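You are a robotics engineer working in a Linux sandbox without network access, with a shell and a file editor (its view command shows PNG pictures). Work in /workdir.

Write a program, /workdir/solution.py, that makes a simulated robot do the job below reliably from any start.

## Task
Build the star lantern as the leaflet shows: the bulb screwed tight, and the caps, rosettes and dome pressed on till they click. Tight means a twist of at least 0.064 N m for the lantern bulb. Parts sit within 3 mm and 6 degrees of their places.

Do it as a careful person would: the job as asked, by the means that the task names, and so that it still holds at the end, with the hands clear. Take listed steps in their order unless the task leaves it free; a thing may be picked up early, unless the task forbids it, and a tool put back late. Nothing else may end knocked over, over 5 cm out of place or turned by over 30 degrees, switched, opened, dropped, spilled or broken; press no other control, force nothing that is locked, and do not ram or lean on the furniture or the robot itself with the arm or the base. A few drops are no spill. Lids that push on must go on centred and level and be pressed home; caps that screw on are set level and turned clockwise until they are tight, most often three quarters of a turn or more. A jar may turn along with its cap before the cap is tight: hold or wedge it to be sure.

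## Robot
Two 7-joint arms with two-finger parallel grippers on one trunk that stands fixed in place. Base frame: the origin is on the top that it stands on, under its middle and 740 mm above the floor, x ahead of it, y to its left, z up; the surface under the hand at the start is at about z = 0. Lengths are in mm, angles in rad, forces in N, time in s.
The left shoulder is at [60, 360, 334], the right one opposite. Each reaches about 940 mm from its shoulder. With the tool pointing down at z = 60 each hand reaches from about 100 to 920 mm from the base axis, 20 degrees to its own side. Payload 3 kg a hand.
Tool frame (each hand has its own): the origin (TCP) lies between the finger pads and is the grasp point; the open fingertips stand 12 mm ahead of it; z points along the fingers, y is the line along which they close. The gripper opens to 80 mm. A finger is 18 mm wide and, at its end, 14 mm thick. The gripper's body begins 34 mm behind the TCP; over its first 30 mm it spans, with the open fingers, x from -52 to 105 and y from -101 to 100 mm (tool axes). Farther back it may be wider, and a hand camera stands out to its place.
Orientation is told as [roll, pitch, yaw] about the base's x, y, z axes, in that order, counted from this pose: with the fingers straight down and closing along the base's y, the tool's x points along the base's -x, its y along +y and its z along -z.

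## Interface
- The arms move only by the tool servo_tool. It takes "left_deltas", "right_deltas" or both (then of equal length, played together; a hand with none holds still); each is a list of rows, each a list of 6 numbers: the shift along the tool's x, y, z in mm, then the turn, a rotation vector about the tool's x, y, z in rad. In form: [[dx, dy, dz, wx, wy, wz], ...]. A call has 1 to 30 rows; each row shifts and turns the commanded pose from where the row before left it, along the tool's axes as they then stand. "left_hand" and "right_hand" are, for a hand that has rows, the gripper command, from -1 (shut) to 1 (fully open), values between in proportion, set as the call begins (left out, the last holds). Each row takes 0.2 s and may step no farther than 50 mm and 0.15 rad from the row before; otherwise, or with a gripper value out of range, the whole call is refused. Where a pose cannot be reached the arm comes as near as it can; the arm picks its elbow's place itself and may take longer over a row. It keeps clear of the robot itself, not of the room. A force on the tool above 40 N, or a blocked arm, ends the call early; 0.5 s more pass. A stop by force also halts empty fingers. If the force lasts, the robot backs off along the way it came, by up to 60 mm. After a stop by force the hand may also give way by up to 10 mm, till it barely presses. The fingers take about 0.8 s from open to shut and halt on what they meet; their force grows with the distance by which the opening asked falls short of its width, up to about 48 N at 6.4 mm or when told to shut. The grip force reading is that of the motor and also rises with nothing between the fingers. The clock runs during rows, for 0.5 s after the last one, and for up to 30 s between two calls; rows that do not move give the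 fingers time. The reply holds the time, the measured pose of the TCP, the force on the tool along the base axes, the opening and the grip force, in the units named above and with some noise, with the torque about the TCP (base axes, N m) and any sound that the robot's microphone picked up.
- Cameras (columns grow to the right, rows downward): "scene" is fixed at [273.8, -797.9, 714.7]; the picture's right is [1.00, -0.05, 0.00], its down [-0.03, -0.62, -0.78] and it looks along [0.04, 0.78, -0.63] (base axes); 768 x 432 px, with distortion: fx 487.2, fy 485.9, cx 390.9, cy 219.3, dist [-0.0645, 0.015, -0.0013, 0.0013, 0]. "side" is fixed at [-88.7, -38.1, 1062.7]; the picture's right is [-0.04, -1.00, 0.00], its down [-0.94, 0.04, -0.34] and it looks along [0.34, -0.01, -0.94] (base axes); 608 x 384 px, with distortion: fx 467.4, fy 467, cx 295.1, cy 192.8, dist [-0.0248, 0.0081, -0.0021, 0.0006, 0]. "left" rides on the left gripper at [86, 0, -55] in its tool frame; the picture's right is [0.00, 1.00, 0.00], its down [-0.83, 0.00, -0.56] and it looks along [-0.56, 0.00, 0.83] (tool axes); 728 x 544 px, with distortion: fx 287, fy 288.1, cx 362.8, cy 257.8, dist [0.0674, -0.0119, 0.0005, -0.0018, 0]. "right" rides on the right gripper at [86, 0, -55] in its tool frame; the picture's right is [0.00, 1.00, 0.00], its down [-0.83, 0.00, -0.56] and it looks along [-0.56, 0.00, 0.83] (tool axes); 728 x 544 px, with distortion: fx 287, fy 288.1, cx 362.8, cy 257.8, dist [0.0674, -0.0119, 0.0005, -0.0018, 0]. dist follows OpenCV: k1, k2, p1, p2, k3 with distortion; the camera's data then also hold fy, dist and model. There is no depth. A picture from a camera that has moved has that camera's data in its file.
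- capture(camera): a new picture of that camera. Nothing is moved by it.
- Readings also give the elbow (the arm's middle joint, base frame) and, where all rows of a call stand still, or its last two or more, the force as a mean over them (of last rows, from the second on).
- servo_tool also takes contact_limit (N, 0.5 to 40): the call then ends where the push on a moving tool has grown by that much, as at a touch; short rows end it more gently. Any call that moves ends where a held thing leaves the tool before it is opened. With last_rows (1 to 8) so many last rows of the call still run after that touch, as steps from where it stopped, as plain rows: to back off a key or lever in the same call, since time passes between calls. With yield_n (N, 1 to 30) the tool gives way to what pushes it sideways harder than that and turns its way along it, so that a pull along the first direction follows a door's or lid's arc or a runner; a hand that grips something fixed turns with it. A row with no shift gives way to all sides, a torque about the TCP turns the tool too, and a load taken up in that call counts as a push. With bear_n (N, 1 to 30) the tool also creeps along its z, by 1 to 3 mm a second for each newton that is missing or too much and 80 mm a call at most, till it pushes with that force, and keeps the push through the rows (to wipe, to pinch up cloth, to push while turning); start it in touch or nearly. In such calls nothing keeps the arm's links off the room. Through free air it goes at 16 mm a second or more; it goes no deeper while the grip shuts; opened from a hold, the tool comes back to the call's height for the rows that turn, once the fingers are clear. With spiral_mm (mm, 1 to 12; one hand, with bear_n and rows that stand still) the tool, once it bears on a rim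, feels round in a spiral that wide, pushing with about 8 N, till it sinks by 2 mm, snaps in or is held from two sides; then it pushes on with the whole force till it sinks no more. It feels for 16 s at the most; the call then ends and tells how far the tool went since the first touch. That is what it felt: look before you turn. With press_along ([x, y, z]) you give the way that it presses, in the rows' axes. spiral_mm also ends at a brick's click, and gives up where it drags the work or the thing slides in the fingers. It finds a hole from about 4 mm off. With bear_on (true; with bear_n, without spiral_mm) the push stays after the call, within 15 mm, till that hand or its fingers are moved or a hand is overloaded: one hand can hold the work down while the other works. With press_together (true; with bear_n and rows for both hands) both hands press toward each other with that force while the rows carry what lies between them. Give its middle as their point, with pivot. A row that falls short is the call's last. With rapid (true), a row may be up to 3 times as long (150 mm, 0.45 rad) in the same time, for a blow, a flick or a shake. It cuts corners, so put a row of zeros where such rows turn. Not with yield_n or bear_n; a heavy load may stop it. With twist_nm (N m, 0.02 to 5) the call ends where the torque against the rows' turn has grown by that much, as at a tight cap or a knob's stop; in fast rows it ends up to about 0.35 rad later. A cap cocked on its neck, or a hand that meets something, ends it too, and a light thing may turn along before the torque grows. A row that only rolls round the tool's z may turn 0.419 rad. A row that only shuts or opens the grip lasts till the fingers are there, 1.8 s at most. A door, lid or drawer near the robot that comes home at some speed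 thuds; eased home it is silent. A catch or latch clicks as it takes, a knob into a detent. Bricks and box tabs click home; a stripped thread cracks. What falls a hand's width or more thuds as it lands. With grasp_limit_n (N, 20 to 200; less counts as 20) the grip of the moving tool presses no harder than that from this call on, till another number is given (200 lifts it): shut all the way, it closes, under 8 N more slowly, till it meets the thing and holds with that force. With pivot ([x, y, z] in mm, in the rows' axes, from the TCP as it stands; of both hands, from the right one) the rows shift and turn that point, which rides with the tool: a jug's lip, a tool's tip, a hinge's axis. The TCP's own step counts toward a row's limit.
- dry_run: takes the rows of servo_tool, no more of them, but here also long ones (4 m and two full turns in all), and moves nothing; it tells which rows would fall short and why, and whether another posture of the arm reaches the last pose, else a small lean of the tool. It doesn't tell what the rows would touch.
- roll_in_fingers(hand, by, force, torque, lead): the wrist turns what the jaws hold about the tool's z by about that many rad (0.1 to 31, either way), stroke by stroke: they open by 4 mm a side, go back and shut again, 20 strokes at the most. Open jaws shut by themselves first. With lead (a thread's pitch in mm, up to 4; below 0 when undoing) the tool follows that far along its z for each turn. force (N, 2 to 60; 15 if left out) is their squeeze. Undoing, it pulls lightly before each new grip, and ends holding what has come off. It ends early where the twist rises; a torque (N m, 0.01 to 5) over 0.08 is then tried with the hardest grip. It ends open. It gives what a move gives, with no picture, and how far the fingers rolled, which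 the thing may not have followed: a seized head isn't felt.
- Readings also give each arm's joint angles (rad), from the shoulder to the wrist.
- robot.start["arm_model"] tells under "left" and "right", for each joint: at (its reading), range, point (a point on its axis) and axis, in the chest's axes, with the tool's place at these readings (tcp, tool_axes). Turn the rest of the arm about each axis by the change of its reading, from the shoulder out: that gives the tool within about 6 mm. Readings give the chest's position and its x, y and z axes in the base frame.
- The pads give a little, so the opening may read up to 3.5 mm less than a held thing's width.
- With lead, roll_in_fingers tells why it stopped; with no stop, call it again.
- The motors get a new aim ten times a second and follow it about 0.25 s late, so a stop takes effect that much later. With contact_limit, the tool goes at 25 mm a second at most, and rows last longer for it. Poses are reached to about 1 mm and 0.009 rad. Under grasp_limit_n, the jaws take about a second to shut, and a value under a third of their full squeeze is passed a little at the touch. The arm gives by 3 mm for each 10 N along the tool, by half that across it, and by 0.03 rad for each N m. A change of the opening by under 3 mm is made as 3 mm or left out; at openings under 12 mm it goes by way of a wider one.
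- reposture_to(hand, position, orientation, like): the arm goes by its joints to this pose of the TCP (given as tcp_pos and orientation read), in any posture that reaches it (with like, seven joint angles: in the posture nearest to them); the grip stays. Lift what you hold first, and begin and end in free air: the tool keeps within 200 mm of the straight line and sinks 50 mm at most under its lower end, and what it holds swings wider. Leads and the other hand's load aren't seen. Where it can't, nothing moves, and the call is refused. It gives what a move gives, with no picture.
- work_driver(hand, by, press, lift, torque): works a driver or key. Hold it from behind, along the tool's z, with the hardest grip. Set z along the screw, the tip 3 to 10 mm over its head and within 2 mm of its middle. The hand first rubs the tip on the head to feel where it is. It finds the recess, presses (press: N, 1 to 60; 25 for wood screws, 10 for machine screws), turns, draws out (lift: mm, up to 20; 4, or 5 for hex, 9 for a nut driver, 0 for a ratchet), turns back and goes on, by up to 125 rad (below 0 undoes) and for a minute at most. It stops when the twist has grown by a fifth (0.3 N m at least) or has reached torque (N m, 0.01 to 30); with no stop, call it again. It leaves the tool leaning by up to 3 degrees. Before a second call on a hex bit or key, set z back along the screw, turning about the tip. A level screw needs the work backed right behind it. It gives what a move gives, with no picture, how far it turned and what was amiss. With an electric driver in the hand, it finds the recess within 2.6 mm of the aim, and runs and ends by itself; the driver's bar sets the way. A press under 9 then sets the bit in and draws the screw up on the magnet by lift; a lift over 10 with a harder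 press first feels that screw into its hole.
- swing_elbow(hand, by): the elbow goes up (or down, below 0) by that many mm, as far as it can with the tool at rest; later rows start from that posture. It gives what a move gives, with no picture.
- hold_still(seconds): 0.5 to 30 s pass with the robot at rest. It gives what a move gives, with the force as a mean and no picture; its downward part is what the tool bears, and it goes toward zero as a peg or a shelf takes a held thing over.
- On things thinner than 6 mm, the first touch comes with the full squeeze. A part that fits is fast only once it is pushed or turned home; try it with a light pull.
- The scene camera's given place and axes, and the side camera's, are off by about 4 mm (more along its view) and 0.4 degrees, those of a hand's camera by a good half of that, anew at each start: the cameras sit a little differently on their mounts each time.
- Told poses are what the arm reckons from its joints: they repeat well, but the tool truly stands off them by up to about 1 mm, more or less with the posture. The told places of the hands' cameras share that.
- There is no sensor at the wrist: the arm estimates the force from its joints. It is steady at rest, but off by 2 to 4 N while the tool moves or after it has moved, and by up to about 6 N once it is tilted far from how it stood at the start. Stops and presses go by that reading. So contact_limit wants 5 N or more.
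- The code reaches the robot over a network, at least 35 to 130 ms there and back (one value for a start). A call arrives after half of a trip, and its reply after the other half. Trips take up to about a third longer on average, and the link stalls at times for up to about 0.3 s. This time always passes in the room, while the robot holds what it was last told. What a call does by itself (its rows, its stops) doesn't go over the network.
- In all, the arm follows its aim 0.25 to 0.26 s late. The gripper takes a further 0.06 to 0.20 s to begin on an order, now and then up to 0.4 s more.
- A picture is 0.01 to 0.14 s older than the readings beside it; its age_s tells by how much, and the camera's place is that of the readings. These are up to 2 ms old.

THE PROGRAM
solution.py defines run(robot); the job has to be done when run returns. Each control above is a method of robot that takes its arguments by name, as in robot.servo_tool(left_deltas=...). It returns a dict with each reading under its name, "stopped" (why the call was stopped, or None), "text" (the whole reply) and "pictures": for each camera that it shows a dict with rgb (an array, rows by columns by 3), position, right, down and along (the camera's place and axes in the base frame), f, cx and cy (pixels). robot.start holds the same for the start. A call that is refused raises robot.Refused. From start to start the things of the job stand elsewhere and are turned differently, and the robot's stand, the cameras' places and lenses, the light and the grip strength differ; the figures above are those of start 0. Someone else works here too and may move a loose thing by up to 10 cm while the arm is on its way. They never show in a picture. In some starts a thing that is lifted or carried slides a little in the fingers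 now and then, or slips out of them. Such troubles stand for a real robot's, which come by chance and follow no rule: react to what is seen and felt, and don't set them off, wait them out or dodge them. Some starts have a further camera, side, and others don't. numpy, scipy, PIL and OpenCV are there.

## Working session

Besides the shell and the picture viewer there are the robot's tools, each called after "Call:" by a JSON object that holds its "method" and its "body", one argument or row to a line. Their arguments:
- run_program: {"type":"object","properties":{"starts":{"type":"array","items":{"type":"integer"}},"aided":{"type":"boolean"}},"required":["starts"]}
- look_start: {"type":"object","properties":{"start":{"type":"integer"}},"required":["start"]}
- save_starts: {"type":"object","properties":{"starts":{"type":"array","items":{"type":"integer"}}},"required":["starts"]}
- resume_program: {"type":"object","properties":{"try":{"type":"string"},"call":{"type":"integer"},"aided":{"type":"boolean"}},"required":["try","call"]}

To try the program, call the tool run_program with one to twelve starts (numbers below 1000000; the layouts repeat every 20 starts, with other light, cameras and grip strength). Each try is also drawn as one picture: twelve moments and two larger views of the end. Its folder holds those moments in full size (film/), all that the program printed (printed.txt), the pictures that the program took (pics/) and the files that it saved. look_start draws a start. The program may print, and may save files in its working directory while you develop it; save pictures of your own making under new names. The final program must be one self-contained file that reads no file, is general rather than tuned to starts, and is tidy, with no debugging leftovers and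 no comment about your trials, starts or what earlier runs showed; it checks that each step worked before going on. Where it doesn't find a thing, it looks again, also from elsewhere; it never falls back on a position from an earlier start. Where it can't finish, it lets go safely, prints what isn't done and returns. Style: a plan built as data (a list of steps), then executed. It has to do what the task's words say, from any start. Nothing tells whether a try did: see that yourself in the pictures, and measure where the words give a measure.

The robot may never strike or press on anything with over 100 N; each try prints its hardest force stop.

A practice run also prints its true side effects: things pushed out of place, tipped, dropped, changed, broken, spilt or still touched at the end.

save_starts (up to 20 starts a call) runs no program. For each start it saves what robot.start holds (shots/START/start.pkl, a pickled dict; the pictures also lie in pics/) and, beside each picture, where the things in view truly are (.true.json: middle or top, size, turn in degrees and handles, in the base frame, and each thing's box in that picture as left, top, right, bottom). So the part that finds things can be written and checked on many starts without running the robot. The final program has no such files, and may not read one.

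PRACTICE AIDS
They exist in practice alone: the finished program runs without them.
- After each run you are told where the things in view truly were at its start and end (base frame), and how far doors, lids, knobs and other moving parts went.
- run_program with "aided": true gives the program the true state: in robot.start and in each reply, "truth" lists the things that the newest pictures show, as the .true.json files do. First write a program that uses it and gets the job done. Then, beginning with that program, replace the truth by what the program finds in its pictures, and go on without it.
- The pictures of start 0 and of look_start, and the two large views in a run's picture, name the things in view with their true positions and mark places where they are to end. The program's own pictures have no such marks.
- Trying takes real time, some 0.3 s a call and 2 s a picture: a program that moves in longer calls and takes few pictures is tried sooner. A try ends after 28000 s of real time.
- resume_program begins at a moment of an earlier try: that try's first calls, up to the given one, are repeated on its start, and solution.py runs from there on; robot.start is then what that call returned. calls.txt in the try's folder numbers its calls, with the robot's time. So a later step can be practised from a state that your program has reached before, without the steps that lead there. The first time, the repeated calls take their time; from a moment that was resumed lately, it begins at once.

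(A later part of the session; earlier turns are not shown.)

View /workdir/runs/011_start1/film.png

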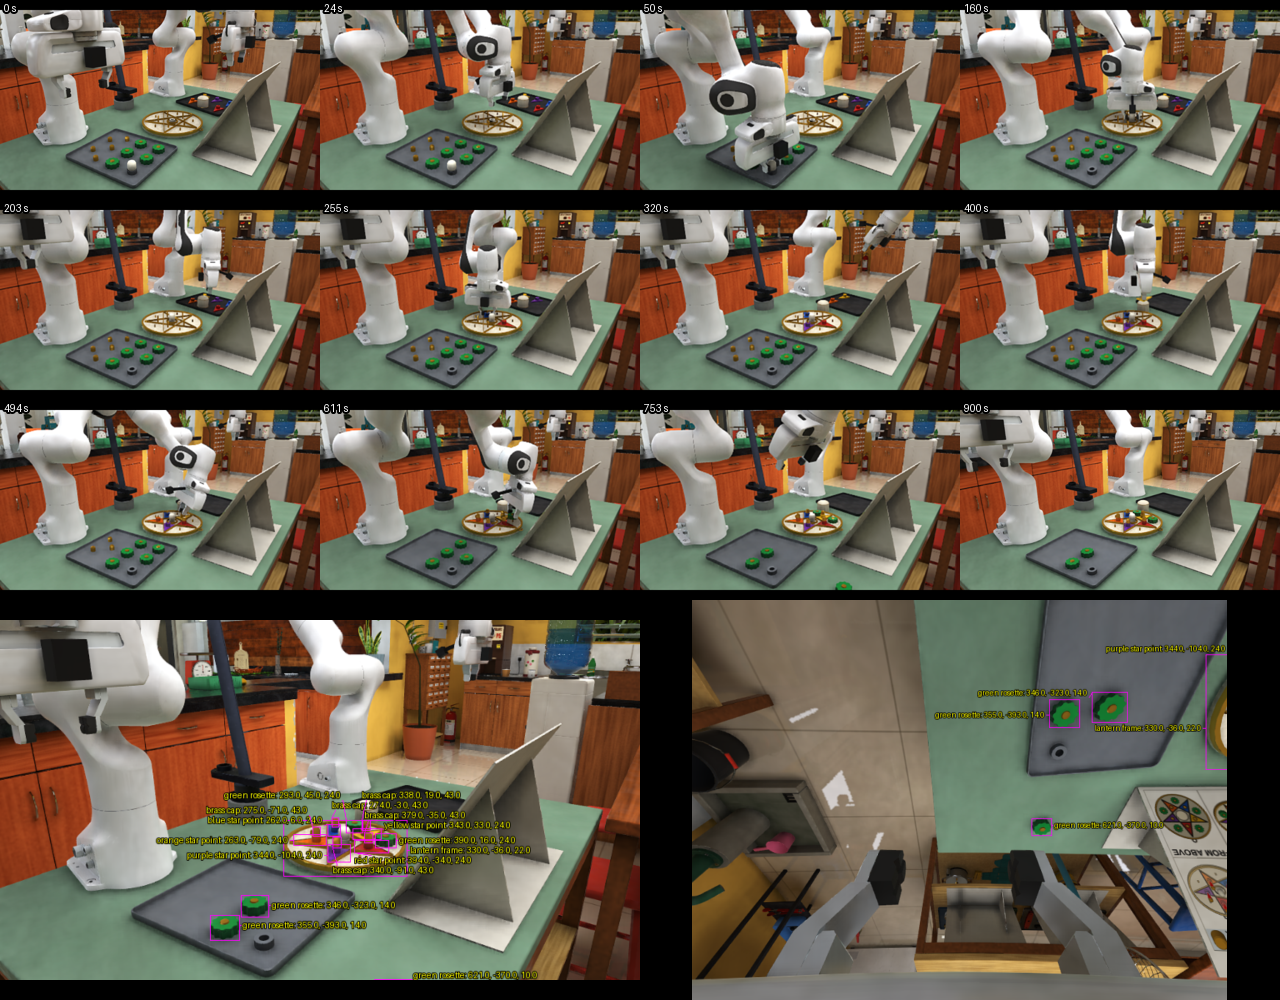

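```bash
cd /workdir && wc -l dev/*.py && cat dev/core.py
```

```text
  223 dev/arm.py
   59 dev/ba_frame.py
   66 dev/ba_parts.py
  326 dev/core.py
  317 dev/core_v0.py
   57 dev/dbg.py
   80 dev/ef.py
   33 dev/exp1.py
   13 dev/exp1run.py
   47 dev/exp2run.py
  123 dev/find.py
  436 dev/job.py
    5 dev/off.py
   23 dev/x3.py
 1808 total
"""Builds the star lantern with two arms and their hand cameras.

Lengths are in mm and angles in rad. A pose is a 4 x 4 matrix. An aim is where a
hand is sent: (x, y, z, yaw, lean), lean being a turn about the line along which
the fingers close that lifts the camera's side of the hand.
"""
from collections import namedtuple

import cv2
import numpy as np
from numpy.linalg import inv, norm
from scipy.spatial.transform import Rotation

TURN = 2 * np.pi


class Setback(Exception):
    """An attempt went wrong and may be made again."""


# --------------------------------------------------------------------------- geometry

def make_pose(place=(0, 0, 0), turn=(0, 0, 0)):
    pose = np.eye(4)
    pose[:3, :3] = Rotation.from_rotvec(turn).as_matrix()
    pose[:3, 3] = place
    return pose


def upright(x, y, z, yaw=0.0):
    return make_pose((x, y, z), (0, 0, yaw))


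def aim_pose(aim):
    return upright(*aim[:4]) @ make_pose(turn=(0, aim[4] + np.pi, 0))


def aim_of(pose, yaw_near):
    yaw = yaw_near + wrap(np.arctan2(-pose[0, 1], pose[1, 1]) - yaw_near)
    return np.r_[pose[:3, 3], yaw, np.arctan2(pose[2, 0], -pose[2, 2])]


def raised(aim, by):
    return aim + (0, 0, by, 0, 0)


def line(start, goal, stride=40, swing=.13):
    """Aims in even steps from behind start up to goal."""
    count = int(max(norm(goal[:3] - start[:3]) / stride, norm(goal[3:] - start[3:]) / swing)) + 1
    return list(np.linspace(start, goal, count + 1)[1:])


def apply(pose, points):
    return points @ pose[:3, :3].T + pose[:3, 3]


def yaw_of(pose):
    return np.arctan2(pose[1, 0], pose[0, 0])


def wrap(angle, period=TURN):
    return (angle + period / 2) % period - period / 2


def polar(radius, angle):
    return np.stack([radius * np.cos(angle), radius * np.sin(angle)], -1)


def lathe(profile, at=(0, 0), sides=24):
    angles = np.arange(sides) * TURN / sides
    return np.vstack([np.c_[polar(r, angles) + at, np.full(sides, z)] for r, z in profile])


def prism(corners, bottom, top):
    return np.array([[x, y, z] for z in (bottom, top) for x, y in corners], float)


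def block(xs, ys, zs):
    return prism([(x, y) for x in xs for y in ys], *zs)


def hoop(section, pieces):
    return [np.array([[*polar(r, TURN * (k + end) / pieces), z] for r, z in section for end in (0, 1)])
            for k in range(pieces)]


# --------------------------------------------------------------------------- shapes
# A shape is a list of convex solids, each (corner points, paint).

BARE, FLOOR, BRASS, WHITE, GREEN, RED, ORANGE, YELLOW, BLUE, PURPLE, TABLE, TRAY, UNSEEN = range(13)

# Weights of red, green and blue under which a paint stands out from what lies around it.
PAINT_KEYS = {BRASS: (1, 0, -1), WHITE: (2, -2, 0), GREEN: (-1, 1, 0), RED: (1, -.5, -.5),
              ORANGE: (1, 0, -1), YELLOW: (.5, .5, -1), BLUE: (-1, 0, 1), PURPLE: (.3, -1, .7)}

# Hue (degrees), saturation and value between which a paint is seen.
PAINT_RANGES = {BRASS: ((29, 62), (.48, 1), (.1, 1)), YELLOW: ((31, 62), (.55, 1), (.15, 1)),
                RED: ((-20, 10), (.5, 1), (.08, 1)), ORANGE: ((11, 30), (.6, 1), (.12, 1)),
                GREEN: ((105, 165), (.52, 1), (.05, 1)), BLUE: ((205, 243), (.5, 1), (.1, 1)),
                PURPLE: ((248, 300), (.38, 1), (.1, 1)), TABLE: ((100, 175), (.14, .5), (.12, 1))}

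TRAY_Z, RIM_Z, FLOOR_Z = 4.0, 14.0, 14.5
STAR_RADIUS, TALL_PEG_RADIUS, SHORT_PEG_RADIUS = 115.5, 57.9, 85.9
LEAFLET_WIDTH = 400


def frame_shape():
    """The frame about its middle, with x toward the hanging loop."""
    solids = [(lathe([(120, FLOOR_Z)], sides=40), FLOOR), (lathe([(12, FLOOR_Z), (12, 27)]), UNSEEN)]
    brass = hoop([(118.8, FLOOR_Z), (124.4, 20.7), (125.8, 20), (125.8, 10.7)], 60)
    brass += hoop([(20.1, FLOOR_Z), (20.1, 22.7), (21.3, 22.7), (23.6, 20.4), (23.6, FLOOR_Z)], 24)
    for k in range(5):
        first, last = polar(STAR_RADIUS, k * TURN / 5), polar(STAR_RADIUS, (k + 2) * TURN / 5)
        across = (first + last) / norm(first + last)
        knots = np.linspace(first, last, 6)
        section = ((1.3, FLOOR_Z), (1.3, 18.4), (.4, 21))
        brass += [np.array([[*(end + side * half * across), z] for end in knots[j:j + 2]
                            for side in (1, -1) for half, z in section]) for j in range(5)]
        for radius, angle, top in ((TALL_PEG_RADIUS, k, 43), (SHORT_PEG_RADIUS, k + .5, 24.9)):
            brass.append(lathe([(2.8, FLOOR_Z), (2.8, top - 2.3), (1.6, top)],
                               polar(radius, angle * TURN / 5), 12))
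    return solids + [(points, BRASS) for points in brass]


def point_shape(paint):
    """A star point about the foot of its hole, with x toward its tip."""
    return [(prism([(48.7, 0), (-19.5, 22.8), (-19.5, -22.8)], 0, 6.9), paint),
            (lathe([(10.1, 6.9), (10.1, 20.1)]), paint)]


def rosette_shape():
    """A rosette about the middle of its foot, with x toward a lobe."""
    lobe = ((0, 0), (17.7, -1), (20, -.28), (20.7, 0), (20, .28), (17.7, 1))
    lobes = [prism([polar(r, (k + share / 2) * TURN / 10) for r, share in lobe], 0, 16) for k in range(10)]
    return [(points, GREEN) for points in lobes] + [(lathe([(6.9, 16), (6.4, 18.2)]), BRASS)]


def finger_shape(opening):
    """What the hand hides from its own camera, in the tool frame."""
    solids = [block((-20, 22), (-100, 100), (-70, -35))]
    for side in (1, -1):
        solids.append(block((-10.5, 10.5), side * (opening / 2 + np.array([-1.5, 16])), (-11, 13)))
        solids.append(np.array([(x, side * (opening / 2 + y), z) for x in (-12, 12)
                                for y, z in ((0, -10), (17, 0), (0, -40), (29, -30), (29, -40))]))
    return [(points, UNSEEN) for points in solids]


def placed(shape, pose):
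    return [(apply(pose, points), paint) for points, paint in shape]


FRAME = frame_shape()
LOOP = [(points + (132.5, 0, 0), BRASS) for points in hoop([(7.5, 12), (7.5, 14), (10.5, 14), (10.5, 12)], 12)]
POST = [(block((-100, 125), (-60, 60), (0, 1000)), UNSEEN)]
CAP_SHAPE = [(lathe([(7.8, 0), (7.8, 12.9), (6.9, 15), (3, 17)]), BRASS)]
BULB_SHAPE = [(lathe([(11.4, 13.4), (12.6, 15.2), (12.6, 30.4), (10, 35.7)]), WHITE)]
DOME_SHAPE = [(lathe(profile, sides=36), paint) for profile, paint in (
    ([(27.6, 0), (27.6, 1.5)], BRASS), ([(27, 2.5), (27, 45)], WHITE), ([(27.8, 45), (27.8, 46.5)], BRASS),
    ([(26.4, 46.5), (22.5, 50.4), (15, 52.5), (5, 53.5)], WHITE))]


# --------------------------------------------------------------------------- pictures
# A map shows the table from above with a cell for each mm, and is indexed [y, x].

MAP_CORNER, MAP_SIZE = np.array([0, -850]), (850, 1700)


def cell_of(places):
    cells = np.clip(np.round(places[..., :2] - MAP_CORNER), 0, np.subtract(MAP_SIZE, 1)).astype(int)
    return cells[..., 1], cells[..., 0]


def disc(radius):
    return cv2.getStructuringElement(cv2.MORPH_ELLIPSE, (2 * radius + 1,) * 2)


class View:
    """An undistorted picture with its camera's pose and the solids that hide parts of it."""

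    def __init__(self, picture, mount, hidden=()):
        self.focal = np.array([picture["f"], picture.get("fy", picture["f"])])
        self.centre = np.array([picture["cx"], picture["cy"]])
        height, width = picture["rgb"].shape[:2]
        self.lens = lens = np.eye(3)
        lens[[0, 1], [0, 1]], lens[:2, 2] = self.focal, self.centre
        bend = np.array(picture.get("dist", np.zeros(5)), float)
        cols, rows = cv2.initUndistortRectifyMap(lens, bend, None, lens, (width, height), cv2.CV_32FC1)
        straight = cv2.remap(picture["rgb"].astype(np.float32), cols, rows, cv2.INTER_CUBIC)
        self.rgb = cv2.GaussianBlur(straight.clip(0, 255), (0, 0), .7)
        self.valid = (cols > 3) & (cols < width - 4) & (rows > 3) & (rows < height - 4)
        axes = np.transpose([picture["right"], picture["down"], picture["along"]])
        self.told = make_pose(picture["position"], Rotation.from_matrix(axes).as_rotvec())
        self.pose = self.told @ mount
        self.hidden = list(hidden)

    def pixels(self, seen):
        """Pixels of points given in the camera's frame."""
        return seen[:, :2] / np.maximum(seen[:, 2:], 1e-3) * self.focal + self.centre

    def shows(self, paint):
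        """Where the picture has the colour of a paint."""
        red, green, blue = cv2.split(self.rgb)
        hue, saturation, value = cv2.split(cv2.cvtColor(self.rgb / 255, cv2.COLOR_RGB2HSV))
        if paint == WHITE:
            return (saturation < .33) & (value > .3) & (red > .96 * green) & (red > .97 * blue)
        if paint == TRAY:
            return ~self.shows(TABLE) & ((value < .2) | (value < .6) & (saturation < .4) & (blue > red))
        low, high = np.transpose(PAINT_RANGES[paint])
        return cv2.inRange(cv2.merge([(hue + 30) % 360 - 30, saturation, value]), low, high) > 0

    def from_above(self, mask, z):
        """A mask of the picture laid on the map, taking all that it shows to be at height z."""
        plane = (inv(self.pose) @ upright(*MAP_CORNER, z))[:3, [0, 1, 3]]
        flags = cv2.INTER_LINEAR | cv2.WARP_INVERSE_MAP
        return cv2.warpPerspective(mask.astype(np.uint8) * 255, self.lens @ plane, MAP_SIZE, flags=flags) > 127

    def paint(self, solids):
        """Draws solids, the lowest first. Returns the paint at each pixel and each solid's outline."""
        solids = list(solids)
        order = sorted(range(len(solids)), key=lambda k: solids[k][0][:, 2].max())
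        solids += self.hidden
        order += range(len(order), len(solids))
        canvas, outlines, to_camera = np.zeros(self.valid.shape, np.uint8), {}, inv(self.pose)
        for k in order:
            seen = apply(to_camera, solids[k][0])
            if seen[:, 2].min() > 10:
                corners = self.pixels(seen)
                outlines[k] = cv2.convexHull(corners.astype(np.float32), returnPoints=False)[:, 0]
                cv2.fillConvexPoly(canvas, np.round(corners[outlines[k]] * 16).astype(np.int32), solids[k][1], 8, 4)
        canvas[~self.valid] = UNSEEN
        return canvas, outlines


def read_at(image, pixels, method=cv2.INTER_LINEAR, outside=0):
    pixels = pixels.astype(np.float32)
    return cv2.remap(image, pixels[..., 0], pixels[..., 1], method, borderValue=outside)


def outline_samples(view, shape, pose, others, spacing=4):
    """Points of the shape's visible outline: their place on the shape, pixel, outward normal and paint."""
    canvas, outlines = view.paint(placed(shape, pose) + list(others))
    to_camera, rows = inv(view.pose) @ pose, [np.zeros((0, 6))]
    for k, (points, paint) in enumerate(shape):
        if k in outlines and paint in PAINT_KEYS:
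            corners = points[np.r_[outlines[k], outlines[k][0]]]
            sides = np.diff(view.pixels(apply(to_camera, corners)), axis=0)
            lengths = norm(sides, axis=1) + 1e-9
            ends = np.r_[0, np.cumsum(lengths)]
            stations = np.arange(spacing / 2, ends[-1], max(spacing, ends[-1] / 400))
            side = np.searchsorted(ends, stations) - 1
            spots = np.transpose([np.interp(stations, ends, axis) for axis in corners.T])
            normals = sides[side, ::-1] * (1, -1) / lengths[side, None]
            rows.append(np.c_[spots, normals, np.full(len(side), paint)])
    rows = np.vstack(rows)
    spots, normals, paints = rows[:, :3], rows[:, 3:5], rows[:, 5].astype(int)
    pixels = view.pixels(apply(to_camera, spots))
    if len(rows):
        probes = pixels[:, None] + normals[:, None] * np.array([-.8, 1.8, 3])[:, None]
        drawn = read_at(canvas, probes, cv2.INTER_NEAREST, UNSEEN)
        inside, beyond = drawn[:, 0], drawn[:, 1:]
        plain = (beyond == BARE) | (beyond == FLOOR) & (paints != WHITE)[:, None]
        keep = (inside == paints) & (plain | np.isin(beyond, (GREEN, WHITE)) & (paints == BRASS)[:, None]).all(1)
        spots, pixels, normals, paints = spots[keep], pixels[keep], normals[keep], paints[keep]
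    return spots, pixels, normals, paints


def edge_offsets(view, pixels, normals, paints, reach):
    """How far outward of each sample its paint ends in the picture (pixels), and where that was found."""
    steps = np.arange(-reach - 1, reach + 1.01, .5)
    colours = read_at(view.rgb, pixels[:, None] + normals[:, None] * steps[:, None])
    light = colours.sum(2) + 45
    key = (colours * np.array([PAINT_KEYS[paint] for paint in paints])[:, None]).sum(2) / light
    key += (paints == WHITE)[:, None] * np.log(light) / 3
    fall, steps = key[:, :-2] - key[:, 2:], steps[1:-1]
    score = fall.clip(0) * norm(colours[:, :-2] - colours[:, 2:], axis=2)
    peak = np.argmax((score * np.exp(-.5 * (steps / reach) ** 2))[:, 1:-1], 1) + 1
    each = np.arange(len(peak))
    before, at, after = score[each, peak - 1], score[each, peak], score[each, peak + 1]
    found = (at >= before) & (at >= after) & (fall[each, peak] > .012)
    return steps[peak] + .25 * (before - after) / np.minimum(before - 2 * at + after, -1e-9), found


Fit = namedtuple("Fit", "pose mount matched share")


def fit(views, shape, pose, slack, others=(), reaches=(9, 6, 4, 3, 3), mount_slack=np.zeros(6)):
    """Moves a shape until its outline lies on the edges in the pictures.

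    slack tells how far the shape may be off along and about its own axes, and mount_slack
    the same for the camera on its hand. Returns the pose, the camera's correction, and the
    number and share of outline samples that lie on an edge.
    """
    slack = np.maximum(np.r_[slack, mount_slack], 1e-6)
    mount, moved, matched, total = inv(views[0].told) @ views[0].pose, np.zeros(12), 0, 0
    for reach in reaches:
        slopes, misses, total = [np.zeros((0, 12))], [np.zeros(0)], 0
        for view in views:
            spots, pixels, normals, paints = outline_samples(view, shape, pose, others)
            total += len(spots)
            if len(spots):
                offsets, found = edge_offsets(view, pixels, normals, paints, reach)
                to_camera = inv(view.pose) @ pose
                seen, gain = apply(to_camera, spots), normals * view.focal
                pull = np.c_[gain, -(gain * seen[:, :2]).sum(1) / seen[:, 2]] / seen[:, 2:]
                own = pull @ to_camera[:3, :3]
                slopes.append(np.c_[own, np.cross(spots, own), -pull, -np.cross(seen, pull)][found] * slack)
                misses.append(offsets[found])
        slopes, misses, step = np.vstack(slopes), np.concatenate(misses), np.zeros(12)
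        for softness in (reach, reach / 2, reach / 4, reach / 4):
            weighted = slopes.T * (.5 / (1 + ((misses - slopes @ step) / softness) ** 2))
            step = np.linalg.solve(weighted @ slopes + np.eye(12), weighted @ misses - moved)
        matched = int((np.abs(misses - slopes @ step) < 1.5).sum())
        moved, step = moved + step, step * slack
        pose, mount = pose @ make_pose(step[:3], step[3:6]), mount @ make_pose(step[6:9], step[9:])
        for view in views:
            view.pose = view.told @ mount
    return Fit(pose, mount, matched, matched / max(total, 1))


def coverage(view, shape, pose, paint, others=()):
    """The share of the shape's visible paint that has its colour in the picture, and its area (pixels)."""
    others = [(points, UNSEEN if other == paint else other) for points, other in others]
    drawn = view.paint(placed(shape, pose) + others)[0] == paint
    return (view.shows(paint) & drawn).sum() / max(drawn.sum(), 1), drawn.sum()
```

```bash
cd /workdir && cat dev/find.py && cat dev/arm.py
```

```text
# --------------------------------------------------------------------------- parts

# width: across the grip. tips, top: heights of the gripping fingertips and of the part's top
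# over its foot. turns: in how many even turns it fits its seat. squeeze: the grip's force in N.
Part = namedtuple("Part", "name shape paint width tips top turns squeeze")

BULB = Part("bulb", BULB_SHAPE, WHITE, 25, 14, 35.7, 20, 20)
CAP = Part("cap", CAP_SHAPE, BRASS, 15.6, 3.5, 17, 20, 40)
ROSETTE = Part("rosette", rosette_shape(), GREEN, 40, 8.5, 20, 10, 40)
DOME = Part("dome", DOME_SHAPE, WHITE, 55, 24, 54.6, 20, 25)
POINTS = [Part(name + " point", point_shape(paint), paint, 20, 8.5, 20, 1, 35) for name, paint in
          (("red", RED), ("yellow", YELLOW), ("blue", BLUE), ("orange", ORANGE), ("purple", PURPLE))]
PARTS = [DOME, *POINTS, ROSETTE, BULB, CAP]
BULB_LEAD, BULB_TORQUE = 2, .08


# --------------------------------------------------------------------------- finding things

FRAME_SLACK = (5, 5, 2, .004, .004, .05)
WIDE_REACHES = (14, 9, 6, 4, 3, 3)


def fit_frame(views, pose, others=()):
    """The frame's pose if it lies near the given one, else None."""
    found = fit(views, FRAME, pose, FRAME_SLACK, others, WIDE_REACHES)
    return found.pose if found.share > .6 and found.matched > 150 else None


def find_frame(view, others=()):
    """Finds the frame by its ring and its star. Any of the five tips may come out as the loop's."""
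    brass = view.from_above(view.shows(BRASS), 19).astype(np.float32)
    offsets = np.arange(-64, 65) * 2
    ring = (np.abs(np.hypot(*np.meshgrid(offsets, offsets)) - 122.5) < 4).astype(np.float32)
    score = cv2.filter2D(cv2.blur(brass, (3, 3))[::2, ::2], -1, ring / ring.sum(), borderType=cv2.BORDER_CONSTANT)
    centre = np.array(cv2.minMaxLoc(score)[3]) * 2 + MAP_CORNER
    tips = np.arange(5) * TURN / 5
    ribs = np.linspace(polar(STAR_RADIUS, tips), polar(STAR_RADIUS, tips + 2 * TURN / 5), 80).reshape(-1, 2)
    ribs, brass = np.c_[ribs, np.zeros(len(ribs))], cv2.blur(brass, (5, 5))
    poses = [upright(*centre, 0, yaw) for yaw in np.linspace(0, TURN / 5, 72)]
    return fit_frame([view], max(poses, key=lambda pose: brass[cell_of(apply(pose, ribs))].sum()), others)


def turn_to_loop(views, pose):
    """Turns the frame's pose to the tip that has the hanging loop. None if no view shows it clearly."""
    poses = [pose @ upright(0, 0, 0, k * TURN / 5) for k in range(5)]
    shares = np.zeros(5)
    for k, turned in enumerate(poses):
        seen = np.array([coverage(view, LOOP, turned, BRASS, placed(FRAME, pose)) for view in views])
        shares[k] = (seen[:, 0] * seen[:, 1]).sum() / (seen[:, 1].sum() + 30)
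    second, best = np.sort(shares)[-2:]
    return poses[np.argmax(shares)] if best > max(.15, 2.5 * second) else None


def find_leaflet(views, frame):
    """The standing leaflet as a flight of blocks, found by its white lower edge behind the frame."""
    edge = np.zeros(MAP_SIZE[::-1], bool)
    for view in views:
        free = view.paint(placed(FRAME, frame))[0] == BARE
        paper, table = (view.from_above(view.shows(paint) & free, 0) for paint in (WHITE, TABLE))
        edge |= np.roll(paper, -2, 1) & np.roll(paper, -5, 1) & np.roll(table, 3, 1) & np.roll(table, 7, 1)
    spots = np.argwhere(edge)[:, ::-1] + MAP_CORNER - frame[:2, 3]
    spots = spots[(spots[:, 0] > 100) & (spots[:, 0] < 330) & (np.abs(spots[:, 1]) < 400)]
    lines = [(np.histogram(spots @ polar(1, yaw), 90, (60, 420))[0], yaw) for yaw in np.arange(-.5, .5, .01)]
    counts, yaw = max(lines, key=lambda found: found[0].max())
    if counts.max() < 100:
        return []
    distance = 62 + 4 * np.argmax(counts)
    along = spots[np.abs(spots @ polar(1, yaw) - distance) < 4] @ polar(1, yaw + TURN / 4)
    first, last = np.quantile(along, (.01, .99))
    spare = 15 + max(0, LEAFLET_WIDTH - (last - first))
    steps = [(block((distance + 12 * k, distance + 240), (first - spare, last + spare), (0, 20 * (k + 1))), UNSEEN)
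             for k in range(13)]
    return placed(steps, upright(*frame[:2, 3], 0, yaw))


class Ground:
    """Maps of what a view shows of the table: where it is bare, and how high the trays make it."""

    def __init__(self, view, scenery):
        free = view.paint(scenery)[0] == BARE
        self.bare = view.from_above(view.shows(TABLE) & free, 0)
        dark = view.from_above(view.shows(TRAY) & free, RIM_Z / 2).astype(np.uint8)
        trays = np.zeros_like(dark)
        for outline in cv2.findContours(cv2.morphologyEx(dark, cv2.MORPH_OPEN, disc(5)),
                                        cv2.RETR_EXTERNAL, cv2.CHAIN_APPROX_SIMPLE)[0]:
            if cv2.contourArea(outline) > 10000:
                cv2.fillConvexPoly(trays, cv2.convexHull(outline), 1)
        self.trays = trays > 0
        self.heights = (trays * RIM_Z - cv2.erode(trays, disc(10)) * (RIM_Z - TRAY_Z)).astype(np.float32)


def blobs(mask, least, most):
    """The places (x, y) in each patch of a map's mask whose area lies between least and most."""
    mask = cv2.morphologyEx(mask.astype(np.uint8), cv2.MORPH_OPEN, disc(2))
    for outline in cv2.findContours(mask, cv2.RETR_EXTERNAL, cv2.CHAIN_APPROX_NONE)[0]:
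        if least < cv2.contourArea(outline) < most:
            moments = cv2.moments(outline)
            yield np.array([moments["m10"], moments["m01"]]) / moments["m00"] + MAP_CORNER, outline[:, 0] + MAP_CORNER


def find_parts(view, ground, scenery):
    """The loose parts in a view from above, as (part, pose)."""
    found, others = [], list(scenery)
    support = cv2.dilate((ground.bare | ground.trays).astype(np.uint8), disc(2))
    for part in PARTS:
        outline = np.vstack([points for points, _ in part.shape])[:, :2].astype(np.float32)
        area = cv2.contourArea(cv2.convexHull(outline))
        mask = view.shows(part.paint) & (view.paint(others)[0] == BARE)
        for middle, rim in blobs(view.from_above(mask, TRAY_Z + .6 * part.top), .5 * area, 2.5 * area):
            around = rim + 10 * (rim - middle) / norm(rim - middle, axis=1, keepdims=True)
            if support[cell_of(around)].mean() < .5:
                continue
            tip = rim[np.argmax(norm(rim - middle, axis=1))] - middle
            yaw = np.arctan2(tip[1], tip[0]) + (np.array([0, .21, -.21]) if part is ROSETTE else np.zeros(1))
            z = TRAY_Z * ground.trays[cell_of(middle)]
            best = max((fit([view], part.shape, upright(*middle, z, each), (8, 8, 0, 0, 0, .2), others) for each in yaw),
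                       key=lambda each: each.matched)
            if best.share > .4 and coverage(view, part.shape, best.pose, part.paint, others)[0] > .6:
                found.append((part, best.pose))
                others += placed(part.shape, best.pose)
    return found


# --------------------------------------------------------------------------- clearance

def filled(xs, ys, zs, step):
    axes = [np.linspace(low, high, int(abs(high - low) / step) + 2) for low, high in (xs, ys, zs)]
    return np.stack(np.meshgrid(*axes), -1).reshape(-1, 3)


HAND_POINTS = np.vstack([filled((-23, 31), (-102, 102), (-95, -34), 8), filled((-53, -23), (-32, 32), (-100, -36), 8),
                         filled((31, 106), (-25, 25), (-85, -36), 8), filled((-62, 62), (-62, 62), (-320, -100), 30)])
FINGER_POINTS = np.vstack([filled((-9, 9), (0, 14), (0, 12), 4), filled((-10, 10), (0, 21), (-12, 0), 5),
                           filled((-12, 12), (0, 29), (-34, -12), 6)])


def hand_points(opening, load=None):
    """Points that fill the hand and what it holds, in the tool frame."""
    finger = FINGER_POINTS + (0, opening / 2, 0)
    points = [HAND_POINTS, finger, finger * (1, -1, 1)]
    if load:
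        points += [corners for corners, _ in placed(load.part.shape, load.pose)]
        points.append(apply(load.pose, lathe([(6, 0)], sides=6)))
    return np.vstack(points)


def tip_drop(lean):
    """How far the lowest corner of the fingers lies under the TCP."""
    return 12 * np.cos(lean) + 9 * abs(np.sin(lean))


class Obstacles:
    """A map of heights that the hand has to stay above."""
    MARGINS = (2, 5, 9)

    def __init__(self, ground, solids):
        heights = ground.heights.copy()
        for points, _ in sorted(solids, key=lambda solid: solid[0][:, 2].max()):
            outline = cv2.convexHull(np.round(points[:, :2] - MAP_CORNER).astype(np.int32))
            cv2.fillConvexPoly(heights, outline, float(points[:, 2].max()))
        self.widened = [cv2.dilate(heights, disc(margin)) for margin in self.MARGINS]

    def margin(self, points, aims, headroom=1):
        """The sideways room (mm) that the points keep at all the aims; 0 if they touch something."""
        places = np.vstack([apply(aim_pose(aim), points) for aim in aims])
        cells, z = cell_of(places), places[:, 2] - headroom
        return max([0] + [margin for margin, heights in zip(self.MARGINS, self.widened) if (z > heights[cells]).all()])


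# --------------------------------------------------------------------------- arms

Load = namedtuple("Load", "part pose")
STILL = [[0.0] * 6]


class Arm:
    """One arm with its gripper and camera."""

    def __init__(self, robot, side):
        model = robot.start["arm_model"][side]
        self.robot, self.side, self.sign = robot, side, 1 if side == "left" else -1
        self.shoulder = np.add(model["point"][1], robot.start["chest position"])
        self.yaw_range = np.add(model["range"][6], (.35, -.35))
        self.mount, self.calibrated, self.load, self.clicks = np.eye(4), False, None, 0
        self.read(robot.start)
        self.sent = self.pose.copy()

    def read(self, reply):
        side = self.side
        self.pose = make_pose(reply[side + "_tcp_pos"])
        self.pose[:3, :3] = Rotation.from_euler("xyz", reply[side + "_orientation"]).as_matrix() * (-1, 1, -1)
        self.opening, self.push = reply[side + "_gripper_width"], reply[side + "_ft_force"][2]
        heard = [text for text in reply["text"].splitlines() if text.startswith("heard")]
        self.clicks += any("snap" in text or "click" in text for text in heard)
        return reply

    @property
    def aim(self):
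        """Where the hand was last sent."""
        return self.aim_for(self.sent)

    @property
    def z(self):
        return self.pose[2, 3]

    # What the arm can reach

    def azimuth(self, place):
        return np.arctan2(place[1] - self.shoulder[1], place[0] - self.shoulder[0])

    def aim_for(self, pose):
        """The aim for a pose of the tool, with the yaw that the wrist can take."""
        return aim_of(pose, self.azimuth(pose[:2, 3]) + self.yaw_range.mean())

    def twist(self, aim):
        return aim[3] - self.azimuth(aim)

    def stretch(self, aim):
        """About how far the wrist is from the shoulder. The elbow folds no closer than 213 mm."""
        back = -aim_pose(aim)[:3, 2]
        inward = np.r_[-polar(1, self.azimuth(aim)), 0]
        inward -= back * (back @ inward)
        return norm(aim[:3] + 210 * back + 88 * inward / norm(inward) - self.shoulder)

    def may_reach(self, aim):
        return self.yaw_range[0] < self.twist(aim) < self.yaw_range[1] and self.stretch(aim) > 205

    def outward(self, aim):
        """The aim, moved away from the arm's foot until the elbow has room."""
        aim = aim.copy()
        while self.stretch(aim) < 232:
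            aim[:2] += polar(5, self.azimuth(aim))
        return aim

    def reaches(self, *ways):
        """Whether the robot expects to get along these ways, one after the other."""
        aims = [aim for way in ways for aim in way[::-1][::-(-len(way) * len(ways) // 28)][::-1]]
        try:
            reply = self.robot.dry_run(**{self.side + "_deltas": self.rows(aims)})
        except self.robot.Refused:
            return False
        return "every row is in reach" in reply["text"]

    # Moving

    def rows(self, aims):
        """Rows that lead through the aims, rounded as the robot takes them."""
        rows, pose = [], self.sent
        for aim in aims:
            step = inv(pose) @ aim_pose(aim)
            shift, turn = step[:3, 3].round(1), Rotation.from_matrix(step[:3, :3]).as_rotvec().round(3)
            rows.append([*shift.tolist(), *turn.tolist()])
            pose = pose @ make_pose(shift, turn)
        return rows

    def servo(self, rows, opening=None, **options):
        options[self.side + "_deltas"] = rows
        if opening is not None:
            options[self.side + "_hand"] = float(np.clip(opening / 40 - 1, -1, 1))
        for row in rows:
            self.sent = self.sent @ make_pose(row[:3], row[3:])
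        reply = self.read(self.robot.servo_tool(**options))
        return reply["stopped"] or ("out of reach" if "out of reach" in reply["text"] else None)

    def catch_up(self):
        """Corrects the reckoned command by the measured pose: large differences fully, small ones in part."""
        shift = self.pose[:3, 3] - self.sent[:3, 3]
        turn = Rotation.from_matrix(self.sent[:3, :3].T @ self.pose[:3, :3]).as_rotvec()
        self.sent = self.sent @ make_pose(turn=turn * (1 if norm(turn) > .012 else .25))
        self.sent[:3, 3] += shift * np.where(np.abs(shift) > 1.5, 1, .25)

    def move(self, aims, stride=45, **options):
        """Moves through the aims in straight lines. Returns why it was stopped, or None."""
        aims = [step for start, goal in zip([self.aim, *aims], aims) for step in line(start, goal, stride, .135)]
        rows, stopped = self.rows(aims) + STILL, None
        while rows and not stopped:
            stopped, rows = self.servo(rows[:30], **options), rows[30:]
        self.catch_up()
        return stopped

    def go(self, aims, **options):
        """Moves through free air, and makes sure that the hand and its load arrive."""
        stopped = self.move(aims, **options)
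        if not stopped and norm(self.aim[:3] - aims[-1][:3]) > 1.5:
            stopped = self.move(aims[-1:], **options)
        self.check_load()
        if stopped or norm(self.aim[:3] - aims[-1][:3]) > 4:
            raise Setback("the %s hand didn't get where it was sent" % self.side)

    def lower(self, z, limit=8, stride=2.5):
        """Goes straight down to z or till something is touched. Returns how far above z the hand stopped."""
        if self.move([raised(self.aim, z - self.aim[2])], stride, contact_limit=limit):
            self.sent[2, 3] = self.z
        self.check_load()
        return self.z - z

    def press(self, force, lowest):
        """Pushes down in short steps till a click, the force or the lowest height, then eases off."""
        clicks, most, stopped = self.clicks, self.push + force, None
        while not stopped and self.clicks == clicks and self.push < most and lowest < self.z < self.aim[2] + 16:
            stopped = self.servo(self.rows([raised(self.aim, -1.5)]) + STILL)
        if stopped:
            self.sent = self.pose.copy()
        else:
            self.move([raised(self.aim, self.z - self.aim[2])])

    def wiggle(self, force=10):
        """Bears down while the load is rocked about its axis and moved in a small circle."""
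        pivot = upright(*(self.pose @ self.load.pose)[:3, 3])
        turns = [upright(*polar(.7, k * TURN / 6), 0, np.sin(k * TURN / 8) * (.02 + k / 400)) for k in range(24)]
        aims = [self.aim_for(pivot @ turn @ inv(pivot) @ self.sent) for turn in turns] + [self.aim]
        self.servo(STILL * 2 + self.rows(aims), bear_n=force, press_along=(-self.pose[2, :3]).tolist())
        self.catch_up()
        self.check_load()

    def roll(self, angle, torque):
        """Turns what stands between the fingers along its thread. True if the twist reached the torque."""
        reply = self.read(self.robot.roll_in_fingers(hand=self.side, by=angle, force=10, torque=torque,
                                                     lead=float(np.sign(angle)) * BULB_LEAD))
        self.sent = self.pose.copy()
        return "torque asked for" in reply["text"]

    # Fingers and camera

    def open(self, opening):
        self.load = None
        self.servo(STILL * 3, opening)
        self.catch_up()

    def shut(self, squeeze):
        self.servo(STILL * 7, 0, grasp_limit_n=squeeze)
        self.catch_up()

    def check_load(self):
        if self.load and self.opening < self.load.part.width - 5:
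            name, self.load = self.load.part.name, None
            raise Setback("the %s left the fingers" % name)

    def carried(self):
        return placed(self.load.part.shape, self.pose @ self.load.pose) if self.load else []

    def look(self):
        picture = self.robot.capture(camera=self.side)["pictures"][self.side]
        return View(picture, self.mount, placed(finger_shape(self.opening), self.pose))
```

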